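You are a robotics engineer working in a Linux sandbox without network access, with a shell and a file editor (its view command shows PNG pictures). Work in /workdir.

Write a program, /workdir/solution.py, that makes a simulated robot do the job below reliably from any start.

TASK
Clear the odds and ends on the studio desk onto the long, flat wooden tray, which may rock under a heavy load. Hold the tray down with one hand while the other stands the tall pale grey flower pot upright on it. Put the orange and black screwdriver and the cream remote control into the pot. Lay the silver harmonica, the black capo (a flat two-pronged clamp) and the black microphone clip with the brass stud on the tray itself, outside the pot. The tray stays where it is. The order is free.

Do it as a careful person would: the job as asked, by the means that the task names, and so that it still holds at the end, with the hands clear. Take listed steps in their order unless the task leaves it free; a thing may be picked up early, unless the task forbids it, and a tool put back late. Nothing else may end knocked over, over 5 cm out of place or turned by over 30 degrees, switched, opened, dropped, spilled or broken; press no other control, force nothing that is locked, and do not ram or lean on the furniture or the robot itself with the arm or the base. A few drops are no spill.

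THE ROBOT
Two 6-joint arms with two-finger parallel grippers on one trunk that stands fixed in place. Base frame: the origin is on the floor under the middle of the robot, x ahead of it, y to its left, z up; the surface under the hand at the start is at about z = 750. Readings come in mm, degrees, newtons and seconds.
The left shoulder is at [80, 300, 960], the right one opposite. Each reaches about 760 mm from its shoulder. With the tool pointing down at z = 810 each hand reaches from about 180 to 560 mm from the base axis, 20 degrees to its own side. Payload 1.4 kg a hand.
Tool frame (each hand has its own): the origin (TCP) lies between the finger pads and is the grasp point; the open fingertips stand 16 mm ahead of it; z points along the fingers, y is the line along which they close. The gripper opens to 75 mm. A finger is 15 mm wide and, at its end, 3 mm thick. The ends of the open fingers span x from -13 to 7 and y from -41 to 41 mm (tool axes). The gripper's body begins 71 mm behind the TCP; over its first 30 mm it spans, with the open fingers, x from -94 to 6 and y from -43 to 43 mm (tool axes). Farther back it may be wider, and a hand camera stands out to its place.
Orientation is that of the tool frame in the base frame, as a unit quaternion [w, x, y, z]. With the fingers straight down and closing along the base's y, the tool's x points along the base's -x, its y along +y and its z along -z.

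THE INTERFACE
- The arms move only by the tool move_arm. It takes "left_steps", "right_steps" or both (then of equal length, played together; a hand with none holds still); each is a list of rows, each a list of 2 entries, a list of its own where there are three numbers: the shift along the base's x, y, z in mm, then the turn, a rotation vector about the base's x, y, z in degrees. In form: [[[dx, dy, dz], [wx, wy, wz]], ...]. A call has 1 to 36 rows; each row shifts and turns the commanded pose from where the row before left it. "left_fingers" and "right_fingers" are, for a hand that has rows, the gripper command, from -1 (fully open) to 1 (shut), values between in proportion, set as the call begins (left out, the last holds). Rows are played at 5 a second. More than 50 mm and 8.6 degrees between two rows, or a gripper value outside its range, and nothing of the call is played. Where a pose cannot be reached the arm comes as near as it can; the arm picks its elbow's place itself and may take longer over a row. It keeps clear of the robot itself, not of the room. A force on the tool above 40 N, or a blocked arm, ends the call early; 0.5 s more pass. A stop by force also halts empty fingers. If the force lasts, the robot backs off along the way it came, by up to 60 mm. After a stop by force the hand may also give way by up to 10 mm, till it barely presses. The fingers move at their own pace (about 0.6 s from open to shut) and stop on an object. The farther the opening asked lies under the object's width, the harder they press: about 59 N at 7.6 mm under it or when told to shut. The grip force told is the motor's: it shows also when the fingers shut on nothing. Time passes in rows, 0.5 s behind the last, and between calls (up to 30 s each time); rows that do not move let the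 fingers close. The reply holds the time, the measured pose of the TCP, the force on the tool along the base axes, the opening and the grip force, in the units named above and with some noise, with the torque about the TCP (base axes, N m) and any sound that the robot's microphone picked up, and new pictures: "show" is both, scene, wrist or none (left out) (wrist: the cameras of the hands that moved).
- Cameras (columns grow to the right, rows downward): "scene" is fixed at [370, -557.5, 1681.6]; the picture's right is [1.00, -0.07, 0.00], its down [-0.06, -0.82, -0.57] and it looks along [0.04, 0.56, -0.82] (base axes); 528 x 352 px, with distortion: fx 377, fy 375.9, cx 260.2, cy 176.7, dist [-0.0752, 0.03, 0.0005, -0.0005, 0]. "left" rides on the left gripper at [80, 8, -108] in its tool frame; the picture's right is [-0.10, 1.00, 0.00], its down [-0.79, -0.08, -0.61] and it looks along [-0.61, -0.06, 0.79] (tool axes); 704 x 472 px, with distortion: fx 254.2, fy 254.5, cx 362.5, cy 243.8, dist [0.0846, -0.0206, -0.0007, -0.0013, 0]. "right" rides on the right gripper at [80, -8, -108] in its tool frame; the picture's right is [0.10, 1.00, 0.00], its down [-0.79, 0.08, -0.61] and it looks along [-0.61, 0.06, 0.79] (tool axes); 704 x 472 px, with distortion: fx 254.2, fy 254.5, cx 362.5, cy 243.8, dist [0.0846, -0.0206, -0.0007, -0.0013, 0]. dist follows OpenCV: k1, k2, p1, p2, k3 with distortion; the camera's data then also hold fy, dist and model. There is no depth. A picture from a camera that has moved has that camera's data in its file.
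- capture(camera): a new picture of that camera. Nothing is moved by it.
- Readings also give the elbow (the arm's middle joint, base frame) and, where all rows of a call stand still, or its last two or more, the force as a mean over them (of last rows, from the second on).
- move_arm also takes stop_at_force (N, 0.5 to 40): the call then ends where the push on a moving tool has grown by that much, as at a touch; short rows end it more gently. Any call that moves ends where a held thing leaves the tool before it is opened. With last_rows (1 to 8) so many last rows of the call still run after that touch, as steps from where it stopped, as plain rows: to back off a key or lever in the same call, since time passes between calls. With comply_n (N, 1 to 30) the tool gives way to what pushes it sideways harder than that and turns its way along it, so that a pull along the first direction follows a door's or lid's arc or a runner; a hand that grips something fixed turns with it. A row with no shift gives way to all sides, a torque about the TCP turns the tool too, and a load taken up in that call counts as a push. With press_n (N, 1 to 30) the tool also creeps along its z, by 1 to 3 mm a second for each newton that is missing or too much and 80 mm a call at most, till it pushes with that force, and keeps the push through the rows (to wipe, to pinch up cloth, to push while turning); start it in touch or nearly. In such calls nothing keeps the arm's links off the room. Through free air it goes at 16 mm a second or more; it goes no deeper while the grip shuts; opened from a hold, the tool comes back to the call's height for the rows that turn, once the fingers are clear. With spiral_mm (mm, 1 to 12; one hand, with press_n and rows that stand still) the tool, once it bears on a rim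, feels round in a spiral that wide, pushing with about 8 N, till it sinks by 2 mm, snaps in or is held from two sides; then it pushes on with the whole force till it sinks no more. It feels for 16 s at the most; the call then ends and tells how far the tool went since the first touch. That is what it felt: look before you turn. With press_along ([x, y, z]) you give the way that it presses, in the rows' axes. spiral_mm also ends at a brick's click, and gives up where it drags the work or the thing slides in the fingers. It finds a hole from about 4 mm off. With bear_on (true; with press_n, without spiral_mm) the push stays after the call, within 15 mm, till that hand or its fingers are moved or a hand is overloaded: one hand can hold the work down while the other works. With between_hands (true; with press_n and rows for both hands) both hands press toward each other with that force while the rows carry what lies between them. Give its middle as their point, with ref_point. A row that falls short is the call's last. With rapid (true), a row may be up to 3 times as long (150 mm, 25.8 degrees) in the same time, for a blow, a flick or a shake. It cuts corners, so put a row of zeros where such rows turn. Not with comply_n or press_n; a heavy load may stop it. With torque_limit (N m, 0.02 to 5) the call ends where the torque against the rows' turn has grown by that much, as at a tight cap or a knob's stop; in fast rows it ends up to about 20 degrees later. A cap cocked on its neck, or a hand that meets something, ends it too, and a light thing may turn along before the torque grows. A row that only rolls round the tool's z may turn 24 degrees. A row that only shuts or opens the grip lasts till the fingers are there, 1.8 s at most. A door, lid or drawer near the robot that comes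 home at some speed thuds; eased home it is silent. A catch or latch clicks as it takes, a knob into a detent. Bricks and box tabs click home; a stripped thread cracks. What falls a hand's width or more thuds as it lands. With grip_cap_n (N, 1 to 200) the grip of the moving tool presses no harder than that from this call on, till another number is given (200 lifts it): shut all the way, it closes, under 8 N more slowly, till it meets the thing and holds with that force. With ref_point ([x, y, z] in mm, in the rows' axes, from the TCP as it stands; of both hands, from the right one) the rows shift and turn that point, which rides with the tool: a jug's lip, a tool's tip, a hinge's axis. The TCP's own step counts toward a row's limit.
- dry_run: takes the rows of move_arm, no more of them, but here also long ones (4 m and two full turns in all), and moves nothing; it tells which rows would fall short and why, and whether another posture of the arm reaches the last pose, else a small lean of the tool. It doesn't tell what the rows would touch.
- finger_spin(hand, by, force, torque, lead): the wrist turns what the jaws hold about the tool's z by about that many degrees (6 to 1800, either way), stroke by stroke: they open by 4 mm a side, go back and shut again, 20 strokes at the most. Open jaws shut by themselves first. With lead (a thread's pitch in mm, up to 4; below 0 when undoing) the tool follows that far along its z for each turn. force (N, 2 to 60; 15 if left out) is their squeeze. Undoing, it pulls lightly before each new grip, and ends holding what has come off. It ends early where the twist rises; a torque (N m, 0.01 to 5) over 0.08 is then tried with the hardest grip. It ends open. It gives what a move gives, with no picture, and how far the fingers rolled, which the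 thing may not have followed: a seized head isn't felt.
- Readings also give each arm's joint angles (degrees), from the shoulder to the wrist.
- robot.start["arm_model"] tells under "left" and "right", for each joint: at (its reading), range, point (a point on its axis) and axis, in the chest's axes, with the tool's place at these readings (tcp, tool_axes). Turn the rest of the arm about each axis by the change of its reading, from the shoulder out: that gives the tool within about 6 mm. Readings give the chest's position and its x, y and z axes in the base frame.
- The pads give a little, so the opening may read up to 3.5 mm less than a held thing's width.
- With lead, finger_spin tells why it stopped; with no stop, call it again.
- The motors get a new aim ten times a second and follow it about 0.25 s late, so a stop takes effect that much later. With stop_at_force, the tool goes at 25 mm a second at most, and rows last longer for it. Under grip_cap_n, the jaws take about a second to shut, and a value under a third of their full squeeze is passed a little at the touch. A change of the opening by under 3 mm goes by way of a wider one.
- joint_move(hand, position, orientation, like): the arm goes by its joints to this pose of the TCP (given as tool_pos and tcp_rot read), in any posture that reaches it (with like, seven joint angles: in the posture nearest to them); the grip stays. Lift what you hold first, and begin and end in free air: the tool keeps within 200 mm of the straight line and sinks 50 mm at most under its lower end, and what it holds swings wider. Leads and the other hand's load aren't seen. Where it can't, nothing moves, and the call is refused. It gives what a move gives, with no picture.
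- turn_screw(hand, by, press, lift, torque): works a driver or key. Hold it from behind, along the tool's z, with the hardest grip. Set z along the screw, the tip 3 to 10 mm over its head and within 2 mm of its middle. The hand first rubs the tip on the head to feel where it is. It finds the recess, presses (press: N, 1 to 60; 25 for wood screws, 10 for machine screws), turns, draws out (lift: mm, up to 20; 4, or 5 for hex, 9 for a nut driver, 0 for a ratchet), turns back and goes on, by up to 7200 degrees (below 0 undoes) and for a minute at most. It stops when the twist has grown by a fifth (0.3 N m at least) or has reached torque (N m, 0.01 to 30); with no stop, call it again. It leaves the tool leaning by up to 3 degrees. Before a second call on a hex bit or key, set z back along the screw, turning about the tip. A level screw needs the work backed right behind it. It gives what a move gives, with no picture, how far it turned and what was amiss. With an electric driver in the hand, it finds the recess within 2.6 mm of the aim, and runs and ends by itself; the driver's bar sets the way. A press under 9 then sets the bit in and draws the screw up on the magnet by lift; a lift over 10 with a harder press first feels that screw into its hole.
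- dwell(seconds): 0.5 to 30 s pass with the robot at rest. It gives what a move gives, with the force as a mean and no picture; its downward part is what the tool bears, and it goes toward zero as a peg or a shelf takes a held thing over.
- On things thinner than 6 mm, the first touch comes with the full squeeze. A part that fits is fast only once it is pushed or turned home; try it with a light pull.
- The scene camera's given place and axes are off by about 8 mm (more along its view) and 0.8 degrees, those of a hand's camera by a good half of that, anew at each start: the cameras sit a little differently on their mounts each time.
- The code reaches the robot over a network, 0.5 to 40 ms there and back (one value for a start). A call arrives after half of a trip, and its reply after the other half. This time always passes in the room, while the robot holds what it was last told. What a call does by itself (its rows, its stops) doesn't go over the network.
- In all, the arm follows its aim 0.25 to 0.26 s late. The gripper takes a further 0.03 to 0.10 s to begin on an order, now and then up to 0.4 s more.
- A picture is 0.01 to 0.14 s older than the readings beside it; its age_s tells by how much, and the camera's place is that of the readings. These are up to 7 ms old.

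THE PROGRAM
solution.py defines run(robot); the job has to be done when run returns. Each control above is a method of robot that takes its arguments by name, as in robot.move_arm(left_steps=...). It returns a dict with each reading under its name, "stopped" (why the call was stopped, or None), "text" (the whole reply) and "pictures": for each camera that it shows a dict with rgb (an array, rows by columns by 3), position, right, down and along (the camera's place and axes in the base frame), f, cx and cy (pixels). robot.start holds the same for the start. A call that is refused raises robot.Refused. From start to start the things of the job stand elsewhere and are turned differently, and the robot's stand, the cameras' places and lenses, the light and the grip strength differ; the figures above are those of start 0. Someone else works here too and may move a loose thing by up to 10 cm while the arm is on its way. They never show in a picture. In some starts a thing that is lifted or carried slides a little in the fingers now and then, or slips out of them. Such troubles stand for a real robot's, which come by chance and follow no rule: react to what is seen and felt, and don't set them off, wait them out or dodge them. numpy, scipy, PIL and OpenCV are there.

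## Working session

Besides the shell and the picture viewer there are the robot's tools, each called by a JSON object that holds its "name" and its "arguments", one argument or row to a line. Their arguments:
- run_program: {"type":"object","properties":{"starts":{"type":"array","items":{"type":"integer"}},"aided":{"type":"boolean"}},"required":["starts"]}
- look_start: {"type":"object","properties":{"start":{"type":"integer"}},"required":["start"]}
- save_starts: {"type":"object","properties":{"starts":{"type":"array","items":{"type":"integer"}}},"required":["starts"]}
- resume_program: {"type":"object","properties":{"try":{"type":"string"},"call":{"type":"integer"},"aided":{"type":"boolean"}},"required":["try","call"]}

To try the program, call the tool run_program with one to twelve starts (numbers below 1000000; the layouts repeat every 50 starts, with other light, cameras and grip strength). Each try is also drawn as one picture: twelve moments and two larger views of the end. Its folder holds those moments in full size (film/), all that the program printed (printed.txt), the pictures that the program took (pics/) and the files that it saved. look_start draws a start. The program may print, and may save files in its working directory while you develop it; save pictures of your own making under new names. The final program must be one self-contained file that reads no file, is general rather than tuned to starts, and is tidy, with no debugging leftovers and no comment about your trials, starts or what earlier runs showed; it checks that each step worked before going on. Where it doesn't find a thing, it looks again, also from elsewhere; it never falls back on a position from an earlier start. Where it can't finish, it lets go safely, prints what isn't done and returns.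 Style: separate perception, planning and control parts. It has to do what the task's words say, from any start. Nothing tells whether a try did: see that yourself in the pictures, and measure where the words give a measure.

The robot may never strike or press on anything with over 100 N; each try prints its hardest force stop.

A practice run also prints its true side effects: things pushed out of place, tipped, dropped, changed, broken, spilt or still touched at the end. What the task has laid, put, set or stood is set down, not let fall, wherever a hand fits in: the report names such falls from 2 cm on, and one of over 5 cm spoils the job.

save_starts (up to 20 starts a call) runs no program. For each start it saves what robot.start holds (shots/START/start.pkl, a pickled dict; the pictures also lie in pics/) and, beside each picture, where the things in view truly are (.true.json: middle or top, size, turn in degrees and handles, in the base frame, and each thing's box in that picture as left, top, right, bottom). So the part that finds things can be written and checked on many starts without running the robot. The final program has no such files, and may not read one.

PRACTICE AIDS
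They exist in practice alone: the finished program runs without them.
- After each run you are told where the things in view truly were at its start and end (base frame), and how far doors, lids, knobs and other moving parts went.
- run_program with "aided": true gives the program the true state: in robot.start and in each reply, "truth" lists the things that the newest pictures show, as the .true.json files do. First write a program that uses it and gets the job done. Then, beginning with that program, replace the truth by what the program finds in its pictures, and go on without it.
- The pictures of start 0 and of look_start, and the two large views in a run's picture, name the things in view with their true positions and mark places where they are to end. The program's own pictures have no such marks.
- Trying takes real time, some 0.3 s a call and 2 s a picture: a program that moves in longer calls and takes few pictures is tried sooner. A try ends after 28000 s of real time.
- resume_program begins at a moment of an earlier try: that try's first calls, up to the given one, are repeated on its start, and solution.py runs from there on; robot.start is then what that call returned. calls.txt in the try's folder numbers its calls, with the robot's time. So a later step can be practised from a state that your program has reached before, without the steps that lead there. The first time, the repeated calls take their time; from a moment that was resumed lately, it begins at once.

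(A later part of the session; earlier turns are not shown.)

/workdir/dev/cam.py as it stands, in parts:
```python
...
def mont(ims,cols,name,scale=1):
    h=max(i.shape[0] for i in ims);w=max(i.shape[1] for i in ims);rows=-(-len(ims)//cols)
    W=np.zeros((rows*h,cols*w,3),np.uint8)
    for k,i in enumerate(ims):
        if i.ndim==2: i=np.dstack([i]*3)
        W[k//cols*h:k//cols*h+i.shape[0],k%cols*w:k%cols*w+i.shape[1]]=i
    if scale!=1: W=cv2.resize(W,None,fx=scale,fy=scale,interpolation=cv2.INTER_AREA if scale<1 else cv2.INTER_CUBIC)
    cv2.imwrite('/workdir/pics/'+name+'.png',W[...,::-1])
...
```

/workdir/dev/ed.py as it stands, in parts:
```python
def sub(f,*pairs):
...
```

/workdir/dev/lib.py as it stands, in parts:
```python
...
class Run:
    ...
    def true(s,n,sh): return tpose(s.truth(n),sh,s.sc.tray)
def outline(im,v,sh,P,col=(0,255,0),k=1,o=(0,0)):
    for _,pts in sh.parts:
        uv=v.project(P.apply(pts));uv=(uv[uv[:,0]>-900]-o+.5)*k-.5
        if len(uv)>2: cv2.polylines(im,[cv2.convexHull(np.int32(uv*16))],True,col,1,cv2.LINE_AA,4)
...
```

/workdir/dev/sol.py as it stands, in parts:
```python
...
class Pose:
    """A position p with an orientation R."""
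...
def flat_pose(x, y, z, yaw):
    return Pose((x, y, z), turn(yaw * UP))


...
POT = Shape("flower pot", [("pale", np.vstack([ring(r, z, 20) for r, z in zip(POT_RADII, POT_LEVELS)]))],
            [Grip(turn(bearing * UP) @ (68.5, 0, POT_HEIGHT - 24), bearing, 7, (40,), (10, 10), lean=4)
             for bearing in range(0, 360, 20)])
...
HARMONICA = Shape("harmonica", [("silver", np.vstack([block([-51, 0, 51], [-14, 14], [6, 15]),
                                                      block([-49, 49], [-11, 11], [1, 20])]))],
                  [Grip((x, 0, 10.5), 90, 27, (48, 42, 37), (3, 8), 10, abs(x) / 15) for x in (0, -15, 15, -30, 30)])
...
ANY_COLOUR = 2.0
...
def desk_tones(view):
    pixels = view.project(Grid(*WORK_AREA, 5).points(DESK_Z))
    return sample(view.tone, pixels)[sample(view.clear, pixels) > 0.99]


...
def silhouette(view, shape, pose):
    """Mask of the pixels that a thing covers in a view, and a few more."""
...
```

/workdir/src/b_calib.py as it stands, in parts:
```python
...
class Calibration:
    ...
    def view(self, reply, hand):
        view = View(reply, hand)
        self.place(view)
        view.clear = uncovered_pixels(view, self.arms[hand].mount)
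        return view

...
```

```bash
cd /workdir && cat dev/w7.py; cat dev/lib.py | head -70; grep -n -E "seen harm|fits|PLAN harm|follow|pic" runs/022_start31/notes.txt | cut -c1-220 | sed -n 14,45p
```

```text
"""run:name:call ... : refit from the truth and draw"""
from w4 import *
ims=[];cacheR={}
for a in sys.argv[1:]:
    run,name,*calls=a.split(':');R=Run(run);sh=N[name]
    for c in calls:
        h={'l':'left','r':'right'}.get(c[-1]);n=int(c.rstrip('lr'))
        R.sc.poses={POT:Pose(R.true(n,POT).p)};v=R.view(n,h);T=R.true(n,sh)
        P,q=max((fit_thing(sh,T@flat_pose(0,0,0,f),[v]) for f in (0,180)),key=lambda x:x[1])
        ims+=panel(R,n,v.hand,sh,P,round(float(q),2),run)
mont(ims,4,'a',1)
import glob,pickle,sys,time
import numpy as np, cv2
np.set_printoptions(precision=2,suppress=True,linewidth=200)
sys.path.insert(0,'/workdir'); sys.path.insert(0,'/workdir/dev')
src=''.join(open(f).read() for f in sorted(glob.glob('/workdir/src/*.py')))
import os
if not os.path.exists('/workdir/dev/sol.py') or open('/workdir/dev/sol.py').read()!=src: open('/workdir/dev/sol.py','w').write(src)
from sol import *
import sol
from cam import mont
def drawbox(im,v,t,col=(0,255,0)):
    P0=flat_pose(*t['centre'],t['yaw']);h=np.array(t['size'])/2
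    for ax in range(3):
        for a in (-1,1):
            for b in (-1,1):
                P=np.zeros((40,3));P[:,ax]=np.linspace(-1,1,40);P[:,(ax+1)%3]=a;P[:,(ax+2)%3]=b
                uv=v.project(P0.apply(P*h)); uv=uv[uv[:,0]>-900]
                if len(uv)>1: cv2.polylines(im,[np.int32(uv*16)],False,col,1,cv2.LINE_AA,4)
def loadlog(run):
    D=pickle.load(open(glob.glob('/workdir/runs/'+run+'*')[0]+'/log.pkl','rb'))
    return D['log'] if isinstance(D,dict) else [r for t,r in D]
def truthof(run):
    import re,json
    s=int(re.search(r'start(\d+)',glob.glob('/workdir/runs/'+run+'*')[0]).group(1))%50; T={}
    for c in ['scene','left','right']:
        for t in json.load(open(f'/workdir/shots/{s}/pics/000_{c}.true.json'))['things']: T[t['name']]=t
    return T
def loadcal(run):
    return pickle.load(open(glob.glob('/workdir/runs/'+run+'*')[0]+'/cal.pkl','rb'))
def truepose(T,name,tray):
    t=T['keyboard tray'];M=tray@flat_pose(*t['centre'][:2],750,t['yaw']).inverse();t=T[name]
    return M@flat_pose(*t['centre'][:2],t['foot_top_z'][0],t['yaw'])
def orthoim(v,P,z,hx,hy,res=.25):
    g=Grid((-hx,-hy),(hx,hy),res); im=sample(v.rgb,v.project(P.apply(g.points(z)))).transpose(1,0,2)[::-1].copy()
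    im=np.uint8(255*(im/255.)**.7)
    for x in range(-100,101,10):
        for y in range(-100,101,10): cv2.circle(im,(int((x+hx)/res),int((hy-y)/res)),2 if x==0 or y==0 else 1,(0,255,0),-1)
    return im
TN={TRAY:'keyboard tray',POT:'flower pot',SCREWDRIVER:'cross screwdriver',REMOTE:'remote control',HARMONICA:'harmonica',CLIP:'microphone clip',CAPO:'capo'}
def tpose(T,sh,tray):
    return truepose(T,TN[sh],tray)@flat_pose(0,0,0,90*(sh is REMOTE))
sol.note=lambda *a:print(*a)
sol.seen=lambda sc,sh,P,q:None
def slim(sc):
    for v in sc.survey+sc.close_ups: v.colours=None
    return sc
class Run:
    def __init__(s,run):
        s.dir=sorted(glob.glob('/workdir/runs/'+run+'*'))[0];D=s.D=pickle.load(open(s.dir+'/log.pkl','rb'));s.L=D['log'];s.cal=Calibration(s.L[0])
        for h in HANDS: s.cal.arms[h].finger_mount=Pose(*D['mounts'][h])
        sc=s.sc=Scene.__new__(Scene);sc.calibration=s.cal;sc.tray=Pose(*D['tray']);sc.front_edge=Pose(*D['edge']);sc.palette=Palette.__new__(Palette);sc.palette.desk=D['desk']
        sc.grid=Grid(*WORK_AREA,2);sc.gear=D['gear'],D['lead'];sc.poses={};sc.lost=set();sc.in_pot=set();sc.sightings=[]
    def at(s,n):
        for h in HANDS: s.cal.arms[h].errors=s.D['errs'][min(max(n,8),len(s.D['errs'])-1)][h]
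    def view(s,n,h=None):
        s.at(n);v=s.cal.view(s.L[n],h or [k for k in s.L[n]['pictures'] if k!='scene'][0]);s.sc.prepare([v]);return v
    def tool(s,n,h):
        s.at(n);return s.cal.arms[h].true_pose(read_pose(s.L[n],h),read_angles(s.L[n],h))
    def truth(s,n):
        T={}
        for r in s.L[:n+1]:
            if r.get('pictures'): T.update({t['name']:t for t in r.get('truth',[])})
        return T
    def true(s,n,sh): return tpose(s.truth(n),sh,s.sc.tray)
def outline(im,v,sh,P,col=(0,255,0),k=1,o=(0,0)):
    for _,pts in sh.parts:
        uv=v.project(P.apply(pts));uv=(uv[uv[:,0]>-900]-o+.5)*k-.5
        if len(uv)>2: cv2.polylines(im,[cv2.convexHull(np.int32(uv*16))],True,col,1,cv2.LINE_AA,4)
def crop(v,p,half=60,k=4,g=.55):
    c=np.int32(v.project(np.array([p],float))[0]);o=np.clip(c-half,0,np.array([704,472])-2*half)
14:  #7 t18 r n8  [ 281.1 -290.9  961.5] F [4.08, -0.27, 1.38] w 75.2 0.2 pic 
16:   fits [(array([573., 138.]), -93, 0.75), (array([578., 244.]), 87, 0.38), (array([568.,  59.]), 86, 0.2), (array([ 377., -604.]), 0, 0.13)]
18:   fits [(array([ 358., -308.]), -103, 0.88), (array([392., 316.]), 85, 0.4), (array([632.,  30.]), -92, 0.31), (array([636., 131.]), 87, 0.29)]
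20:   fits [(array([388., 312.]), -92, 0.65), (array([ 438., -449.]), -90, 0.51), (array([ 441., -295.]), -99, 0.05), (array([ 436., -304.]), -97, 0.22)]
21:   seen harmonica [388. 312. 750.] -92 q0.65 off [ 4.3 -0.1  0. ] 0 tilt 0 @ 7
22:   fits [(array([563., -12.]), -91, 0.77), (array([445., 294.]), -38, 0.37), (array([497., 357.]), -24, 0.29), (array([ 447., -467.]), -95, 0.19)]
24:   fits [(array([445., 297.]), -98, 0.72), (array([ 339., -593.]), 93, 0.3), (array([ 631., -482.]), -30, 0.11), (array([ 439., -452.]), 150, 0.19)]
27:PLAN harmonica c6.2 left grip0 op48 [388.  312.  768.8] z [0.0, 0.0, -1.0] -> [-180.   11.    8.] [456.7 210.9 776.8] [0.0, 0.0, -1.0]
29:  #9 t56 l n26  [386.3 311.4 823.6] F [-2.08, -0.62, 1.51] w 48.2 0.0 pic 
31:  #10 t57 r n1  [ 260.7 -295.   965.5] F [1.31, -0.18, -0.18] w 75.2 0.2 pic 
32:   fits [(array([386., 313.]), -93, 0.59), (array([563., 364.]), 168, 0.19), (array([423., 456.]), -94, 0.72), (array([420., 420.]), -95, 0.77)]
33:   seen harmonica [419.6 420.2 750. ] -95 q0.77 off [ 35.9 108.1   0. ] -4 tilt 0 @ 10
34:PLAN harmonica none
39:  #13 t69 l n1  [281.7 289.6 961. ] F [-0.2, 0.53, -1.3] w 75.1 0.0 pic 
40:  #14 t70 r n1  [ 260.5 -295.1  965.5] F [1.44, 0.01, -0.22] w 75.2 0.0 pic 
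44:  #16 t75 l n1  [432.6 414.1 910.3] F [-6.13, -2.15, -0.89] w 75.1 0.0 pic 
45:   fits [(array([383., 313.]), -92, 0.71), (array([382., 284.]), -89, 0.53), (array([435., 374.]), 19, 0.26), (array([432., 411.]), 87, 0.05)]
46:   seen harmonica [383.2 312.9 750. ] -92 q0.71 off [-0.5  0.8  0. ] 0 tilt 0 @ 16
47:PLAN harmonica c4.7 left grip0 op48 [382.5 316.3 769.7] z [0.07, -0.34, -0.94] -> [-180.   11.    8.] [453.3 210.2 777.7] [0.34, 0.07, -0.94]
49:  #18 t85 l n28  [378.7 316.9 823.2] F [3.68, 1.58, -0.94] w 48.0 0.1 pic 
51:  #19 t86 r n1  [ 260.3 -295.1  965.5] F [1.36, 0.11, 0.18] w 75.2 0.0 pic 
52:   fits [(array([387., 310.]), -92, 0.68), (array([452., 363.]), -4, 0.63), (array([426., 359.]), 13, 0.41)]
53:   seen harmonica [385.9 310.2 750. ] -92 q0.83 off [ 2.1 -1.9  0. ] 0 tilt 0 @ 19
54:  #20 t89 l n2  [380.2 313.3 808.2] F [-1.44, 0.2, 1.43] w 48.0 0.2 pic 
56:   seen harmonica [387.  309.9 750. ] -92 q0.83 off [ 3.3 -2.2  0. ] 0 tilt 0 @ 20
66:  #26 t98 l n1  [383.  313.5 814. ] F [1.39, 0.16, -2.64] w 27.7 51.1 pic 
75:  #31 t107 l n1  [453.9 210.5 777.5] F [0.14, -0.81, 3.6] w 27.7 52.0 pic 
80:  #34 t112 l n1  [454.9 209.6 827.3] F [1.2, -0.31, -1.94] w 39.6 0.0 pic 
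81:   fits [(array([456., 211.]), 179, 0.69), (array([545., 394.]), 99, 0.24), (array([576., 368.]), 171, 0.17), (array([467., 366.]), -98, 0.21)]
82:   seen harmonica [456.6 210.8 758. ] -1 q0.81 off [2.9 0.9 0. ] -1 tilt 0 @ 34
83:  #35 t114 r n1  [ 260.2 -295.2  965.5] F [0.74, 0.3, -0.14] w 75.2 0.0 pic 
86:  #37 t120 l n5  [444.7 296.1 828.2] F [-6.37, -0.14, -0.14] w 70.3 0.3 pic 
```

```bash
cd /workdir && grep -n -E "seen harm" runs/022_start27/notes.txt runs/021_start26/notes.txt runs/021_start23/notes.txt | cut -c1-220; cat dev/ev1.py
```

```text
runs/022_start27/notes.txt:21:   seen harmonica [402.4 226.8 750. ] -180 q0.75 off [1.9 2.  0. ] 1 tilt 0 @ 7
runs/022_start27/notes.txt:36:   seen harmonica [406.5 227.1 750. ] -180 q0.42 off [6.  2.4 0. ] 1 tilt 0 @ 10
runs/022_start27/notes.txt:43:   seen harmonica [400.9 227.5 750. ] -180 q0.82 off [0.4 2.7 0. ] 1 tilt 0 @ 13
runs/022_start27/notes.txt:53:   seen harmonica [403.9 227.9 750. ] -180 q0.42 off [3.4 3.1 0. ] 1 tilt 0 @ 16
runs/022_start27/notes.txt:60:   seen harmonica [401.6 227.5 750. ] 179 q0.82 off [1.1 2.7 0. ] 0 tilt 0 @ 19
runs/022_start27/notes.txt:70:   seen harmonica [404.6 230.1 750. ] -173 q0.44 off [4.1 5.4 0. ] 8 tilt 0 @ 22
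runs/022_start27/notes.txt:77:   seen harmonica [400.9 227.5 750. ] 179 q0.82 off [0.4 2.7 0. ] 1 tilt 0 @ 25
runs/022_start27/notes.txt:84:   seen harmonica [404.6 226.4 750. ] 177 q0.66 off [4.1 1.6 0. ] -2 tilt 0 @ 28
runs/022_start27/notes.txt:90:   seen harmonica [408.4 226.4 750. ] 179 q0.54 off [7.9 1.6 0. ] 1 tilt 0 @ 29
runs/022_start27/notes.txt:116:   seen harmonica [458.2 118.6 758. ] 179 q0.76 off [ 7.1 -0.   0. ] 0 tilt 0 @ 43
runs/022_start27/notes.txt:383:   seen harmonica [452.6 118.2 758. ] 179 q0.93 off [ 1.5 -0.4  0. ] 0 tilt 0 @ 190
runs/021_start26/notes.txt:21:   seen harmonica [418.9 265.1 750. ] -171 q0.74 off [2.4 0.1 0. ] 0 tilt 0 @ 7
runs/021_start26/notes.txt:33:   seen harmonica [422.2 263.6 750. ] -175 q0.72 off [ 5.8 -1.4  0. ] -4 tilt 0 @ 10
runs/021_start26/notes.txt:37:   seen harmonica [425.2 263.6 750. ] -176 q0.67 off [ 8.8 -1.4  0. ] -5 tilt 0 @ 11
runs/021_start26/notes.txt:63:   seen harmonica [472.6 162.8 758. ] -173 q0.75 off [ 7.7 -0.9  0. ] -2 tilt 0 @ 25
runs/021_start26/notes.txt:296:   seen harmonica [468.5 162.4 758. ] -171 q0.88 off [ 3.6 -1.3  0. ] 0 tilt 0 @ 154
runs/021_start23/notes.txt:21:   seen harmonica [389.6 306.5 750. ] -169 q0.84 off [-0.4  2.7  0. ] -1 tilt 0 @ 7
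runs/021_start23/notes.txt:35:   seen harmonica [393.8 306.9 750. ] -170 q0.73 off [3.8 3.1 0. ] -2 tilt 0 @ 11
runs/021_start23/notes.txt:39:   seen harmonica [396.4 308.4 750. ] -170 q0.70 off [6.4 4.6 0. ] -2 tilt 0 @ 12
runs/021_start23/notes.txt:64:   seen harmonica [438.5 206.9 758. ] 175 q0.86 off [2.3 1.5 0. ] -1 tilt 0 @ 26
runs/021_start23/notes.txt:293:   seen harmonica [435.9 209.2 758. ] 175 q0.90 off [-0.4  3.8  0. ] 0 tilt 0 @ 154
from w4 import *
sol.note=lambda *a:None
def cases(runs,shapes):
    for run in runs:
        R,S=sights(run);done=set()
        for n,h,sh,P,q in S:
            if sh in shapes and (n,sh) not in done and TN[sh] in {t['name'] for t in R.L[n]['truth']}:
                done.add((n,sh));T=R.true(n,sh)
                if abs((T.yaw-P.yaw+180)%360-180)>90: T=T@flat_pose(0,0,0,180)
                R.sc.poses={s:R.true(n,s) for s in TN if s is not TRAY};R.sc.poses[POT]=Pose(R.sc.poses[POT].p)
                v=R.view(n,h)
                if np.linalg.norm(v.camera.p-T.p)<320 and (sh is POT or visibility(v,sh,T)>.5): yield run,n,R,v,sh,T
if __name__=='__main__':
  runs=[os.path.basename(d) for p in sys.argv[1].split(',') for d in sorted(glob.glob('/workdir/runs/'+p+'*')) if os.path.exists(d+'/log.pkl')]
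  res={}
  for run,n,R,v,sh,T in cases(runs,[N[a] for a in sys.argv[2:]]):
    P,q=fit_thing(sh,T@flat_pose(*np.random.default_rng(n).normal(0,3,2),0,2),[v],expected=True);e=T.local(P.p)
    res.setdefault(sh.name,[]).append((run[:3]+'/'+run[9:],n,q,e[0],e[1],(P.yaw-T.yaw+180)%360-180))
  for k,r in res.items():
    a=np.array([x[2:] for x in r]);print(k,len(r),'mean',a.mean(0),'sd',a.std(0),'min',a.min(0),'max',a.max(0))
    print('   worst',[(x[0],x[1],round(float(x[2]),2)) for x in sorted(r,key=lambda x:x[2])[:4]],[(x[0],x[1],round(x[3]),round(x[4])) for x in sorted(r,key=lambda x:-np.hypot(*x[3:5]))[:4]])
```

```bash
cd /workdir/dev && cat w4.py | head -50; python w7.py 022_start27:harm:9,29 021_start26:harm:11 022_start31:harm:9 2>&1 | tail -3
```

```text
from lib import *
import re
N={s.name[:4]:s for s in TN}
def sights(run):
    """(call, hand, shape, pose, q) of each close check"""
    R=Run(run);out=[];n=0
    for l in open(R.dir+'/notes.txt'):
        m=re.match(r'\s*#(\d+) t\d+ (\w).*pic',l)
        if m: n=int(m[1]);h={'l':'left','r':'right'}[m[2]]
        m=re.match(r'\s*seen (\w{4}).*? \[(.*?)\] (-?\d+) q([\d.]+)',l)
        if m and n>9: out.append((n,h,N[m[1]],flat_pose(*map(float,m[2].split()),int(m[3])),float(m[4])))
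    return R,out
def panel(R,n,h,sh,P,q,label=''):
    v=R.view(n,h);d=np.linalg.norm(v.camera.p-P.p);half=int(np.clip(254*(sh.radius+22)/d,30,200));k=170/half
    im,o=crop(v,P.p+[0,0,8],half,k,.7);a=im.copy();outline(a,v,sh,P,(0,255,0),k,o)
    T=R.true(n,sh)
    if abs((T.yaw-P.yaw+180)%360-180)>90: T=T@flat_pose(0,0,0,180)
    outline(a,v,sh,T,(255,0,255),k,o)
    cols=list(dict.fromkeys(c for c,_ in sh.parts))
    c=np.dstack([v.colours[cols[0]],v.colours['wood'],v.colours[cols[-1]]])/255*v.of_desk[...,None]
    c=cv2.resize(np.uint8(255*c[o[1]:o[1]+2*half,o[0]:o[0]+2*half]),a.shape[:2])
    cv2.putText(a,f'{label} {n} q{q}',(3,15),0,.5,(255,255,0),1);return [cv2.resize(x,(340,340)) for x in (a,c)]
if __name__=='__main__':
    ims=[]
    for a in sys.argv[1:]:
        run,name,*idx=a.split(':');R,S=sights(run);S=[s for s in S if s[2] is N[name]]
        for i in idx: ims+=panel(R,*S[int(i)],run)
    mont(ims,4,'a',1)
    h={'l':'left','r':'right'}.get(c[-1]);n=int(c.rstrip('lr'))
                                            ~~~^^^^^^^^^^^^^^^^
ValueError: invalid literal for int() with base 10: '9,29'
```

View /workdir/pics/a.png

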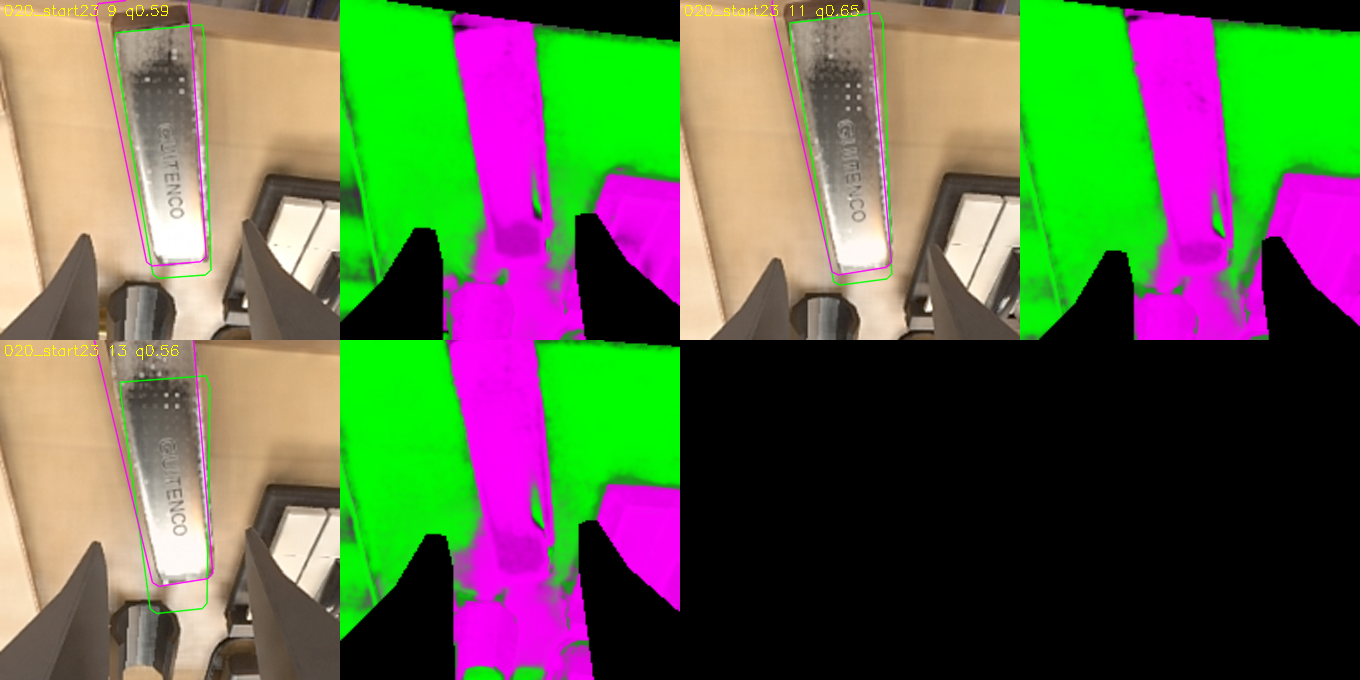

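```bash
cd /workdir/dev && python w7.py 022_start27:harm:9:29 021_start26:harm:11 022_start31:harm:9 2>&1 | tail -3
```

```text
(no output)
```

View /workdir/pics/a.png

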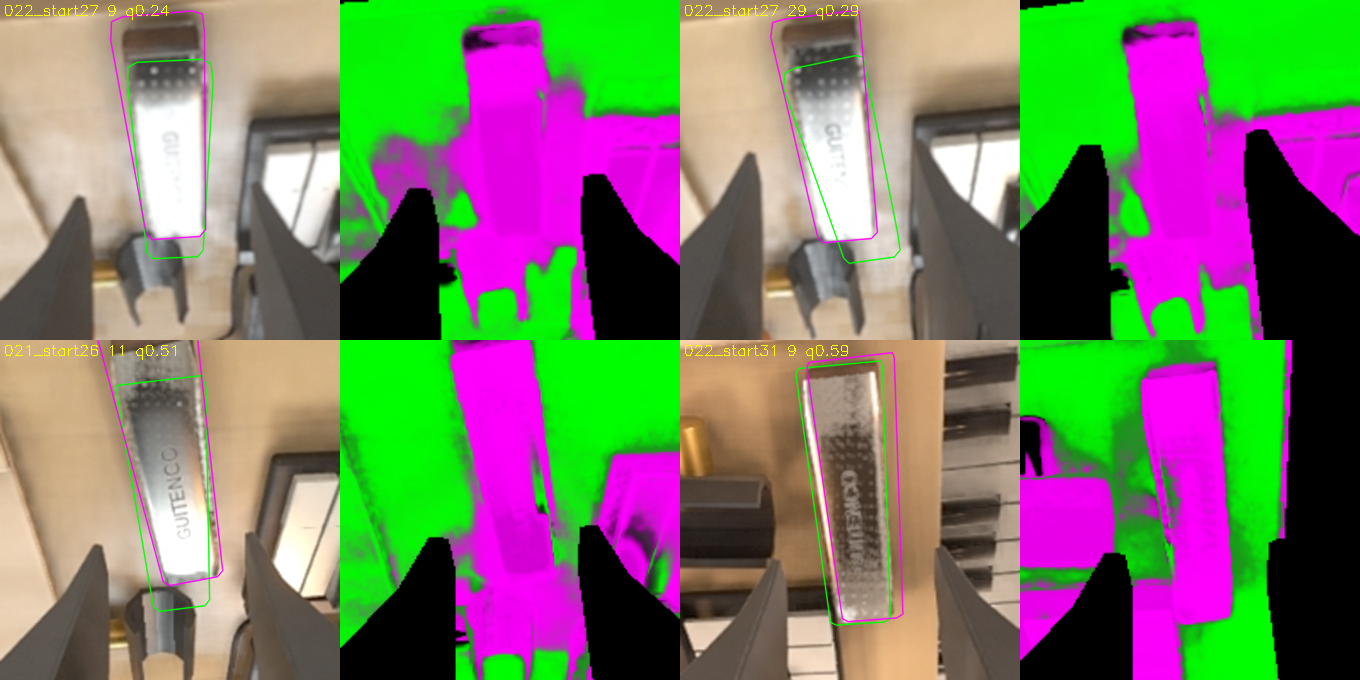

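```bash
cd /workdir/dev && cat > g1.py <<'E'
from w4 import *
ims=[]
for run,n in (('022_start27',9),('022_start27',29),('021_start26',11),('020_start23',13),('022_start31',9)):
    R=Run(run);R.sc.poses={POT:Pose(R.true(n,POT).p)};v=R.view(n,None);T=R.true(n,HARMONICA)
    desk=R.sc.palette.desk[v.hand].copy();tones=desk_tones(v);tones=tones[(abs(tones-desk)<(0.7,.08,.08)).all(1)];desk[0]=np.median(tones[:,0])
    t=v.tone-desk;m=silhouette(v,HARMONICA,T);band=(cv2.dilate(m,np.ones((25,25)))>0)&(m==0)&(v.of_desk>0)&(v.colours['silver']>128)&(t[...,0]>-.2)
    ins=cv2.erode(m,np.ones((15,15)))>0
    print(run,n,'desk',desk,'glare',band.sum(),*np.percentile(t[band],[10,50,90],0));print('   bright harm',*np.percentile(t[ins&(t[...,0]>0)],[10,50,90],0),'dark',*np.percentile(t[ins&(t[...,0]<0)],[10,50,90],0))
    if n==9:
        a=v.rgb.copy();outline(a,v,HARMONICA,flat_pose(420,420,750,-95));ims+=[a,np.uint8(np.dstack([v.colours['silver'],v.colours['wood'],v.colours['silver']])*v.of_desk[...,None])]
mont(ims,2,'a',1)
E
python g1.py
```

```text
022_start27 9 desk [ 4.6   0.58 -0.13] glare 1669 [ 0.18 -0.62  0.12] [ 0.57 -0.44  0.13] [ 0.69 -0.35  0.14]
   bright harm [ 0.35 -0.59  0.11] [ 0.97 -0.58  0.13] [ 0.97 -0.53  0.13] dark [-0.82 -0.53  0.1 ] [-0.55 -0.4   0.13] [-0.12 -0.02  0.2 ]
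022_start27 29 desk [ 4.7   0.58 -0.13] glare 1469 [ 0.14 -0.61  0.12] [ 0.5  -0.45  0.13] [ 0.62 -0.37  0.14]
   bright harm [ 0.46 -0.6   0.11] [ 0.87 -0.58  0.13] [ 0.88 -0.57  0.13] dark [-0.96 -0.57  0.1 ] [-0.67 -0.46  0.12] [-0.19  0.02  0.18]
021_start26 11 desk [ 4.87  0.66 -0.15] glare 967 [-0.01 -0.48  0.13] [ 0.33 -0.4   0.15] [ 0.45 -0.33  0.16]
   bright harm [ 0.08 -0.66  0.1 ] [ 0.56 -0.65  0.14] [ 0.7  -0.38  0.15] dark [-0.83 -0.6   0.09] [-0.36 -0.47  0.12] [-0.08 -0.03  0.16]
020_start23 13 desk [ 4.97  0.7  -0.16] glare 789 [ 0.07 -0.46  0.12] [ 0.26 -0.38  0.13] [ 0.39 -0.32  0.14]
   bright harm [ 0.08 -0.65  0.11] [ 0.48 -0.61  0.14] [ 0.57 -0.41  0.17] dark [-1.09 -0.56  0.11] [-0.49 -0.43  0.14] [-0.13 -0.05  0.18]
022_start31 9 desk [ 5.03  0.79 -0.12] glare 242 [-0.09 -0.54  0.1 ] [ 0.21 -0.49  0.11] [ 0.26 -0.47  0.12]
   bright harm [ 0.02 -0.64  0.06] [ 0.19 -0.53  0.1 ] [ 0.44 -0.41  0.13] dark [-1.22 -0.48  0.08] [-0.49 -0.4   0.13] [-0.17 -0.04  0.15]
```

View /workdir/pics/a.png

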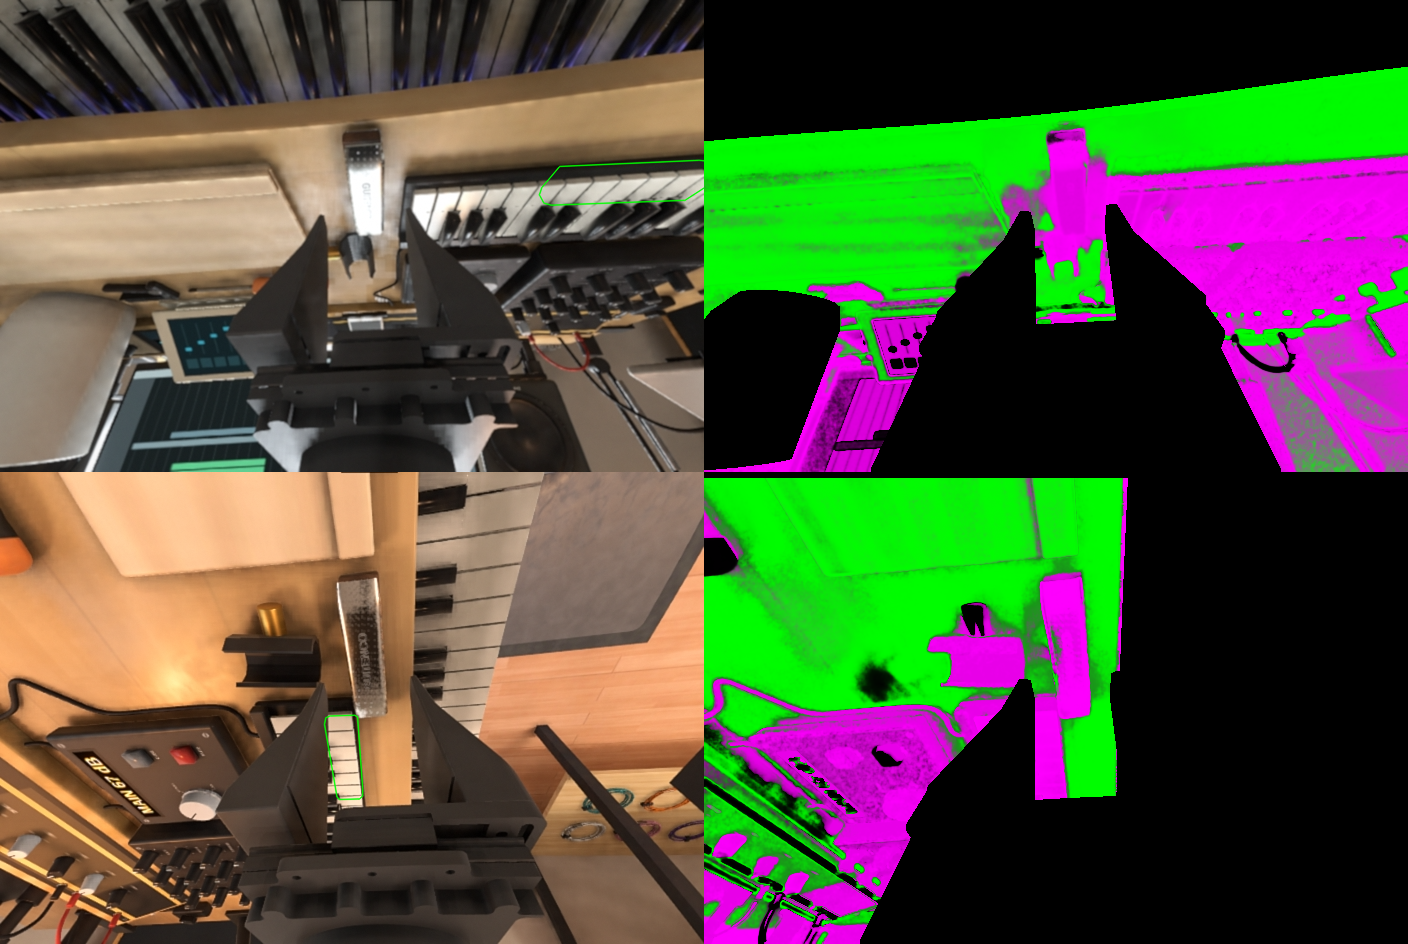

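```bash
cd /workdir && cp -r src dev/src_022 && cd dev && time python ev1.py 019,020,021,022 harm; cd .. && cat dev/ed.py dev/sv.py && python - <<'E'
from dev.ed import sub
sub('c','''           "shade": ((-0.8''','''           "glare": ((0.42, -0.4, 0.135), (0.16, 0.06, 0.014)),
           "shade": ((-0.8''',
'''        pale, shade = odds.pop("pale"), odds.pop("shade")
''','''        pale, shade, glare = odds.pop("pale"), odds.pop("shade"), odds.pop("glare")
''',
'''        sure["wood"] = wood / everything
''','''        sure["wood"] = wood / everything
        sure["silver"] = odds["silver"] / (odds["silver"] + wood + glare + ANY_COLOUR)
''')
E
cd dev; python ev1.py 019,020,021,022 harm
```

```text
harmonica 54 mean [ 0.74 -0.13 -0.05 -0.54] sd [0.09 2.09 1.81 1.21] min [ 0.39 -5.83 -3.71 -4.81] max [0.85 3.67 3.69 3.13]
   worst [('022/27', 29, 0.39), ('021/26', 11, 0.57), ('021/23', 12, 0.58), ('020/23', 41, 0.6)] [('022/27', 29, -5, -3), ('020/23', 41, -6, 0), ('021/23', 12, -5, -2), ('021/26', 11, -5, 3)]
def sub(f,*pairs):
    f={'a':'a_base','s':'a_shapes','b':'b_calib','c':'c_perception','d':'d_planning','e':'e_control'}.get(f,f)
    f=f if '/' in f else '/workdir/src/'+f+'.py'
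    s=open(f).read()
    for a,b in zip(pairs[::2],pairs[1::2]):
        if isinstance(a,tuple):
            i=s.index(a[0]);j=s.index(a[1],i) if a[1] else len(s);s=s[:i]+b+s[j:]
        else:
            assert s.count(a)==1,(f,a,s.count(a))
            s=s.replace(a,b)
    open(f,'w').write(s)
"""survey replay: errors of the first fits, memory, plans"""
from lib import *
import resource
sol.note=lambda *a:None
def survey(run):
    R=Run(run);cal=Calibration(R.L[0]);views=[cal.view(R.L[n],h) for n in range(8) for h in HANDS];Q={}
    sol.seen=lambda sc,sh,P,q:Q.__setitem__(sh,(P,q))
    t=time.process_time();sc=Scene(cal,views);R.sc=sc;out=f'{run} {time.process_time()-t:.0f}s'
    for sh,(P,q) in Q.items():
        T=R.true(7,sh);out+=f' {sh.name[:4]} {q:.2f}({P.p[0]-T.p[0]:.0f},{P.p[1]-T.p[1]:.0f})'
    return R,sc,out
if __name__=='__main__':
  for p in sys.argv[1].split(','):
    for d in sorted(glob.glob('/workdir/runs/'+p+'*')):
        if not os.path.exists(d+'/log.pkl'): continue
        R,sc,out=survey(os.path.basename(d));pl=Planner(sc);place=sc.tray.apply([30,20,8])
        for sh in FOR_TRAY:
            plan=sh in sc.poses and pl.transfer(sh,sc.poses,place);out+=f' | {plan[0]:.1f}/{plan[1].opening:.0f}' if plan else ' | none'
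        print(out,resource.getrusage(resource.RUSAGE_SELF).ru_maxrss//1024,'MB',flush=True);del R,sc,pl
harmonica 54 mean [ 0.66  0.11 -0.06 -0.62] sd [0.09 1.72 1.79 0.92] min [ 0.4  -4.53 -3.45 -3.67] max [0.77 4.79 3.69 1.43]
   worst [('022/27', 29, 0.4), ('022/27', 43, 0.42), ('021/26', 11, 0.49), ('021/23', 12, 0.53)] [('020/23', 214, 5, -1), ('022/27', 29, -5, -1), ('019/17', 11, 4, -3), ('021/23', 154, 3, -3)]
real	0m9.982s
user	0m9.353s
sys	0m0.783s
```

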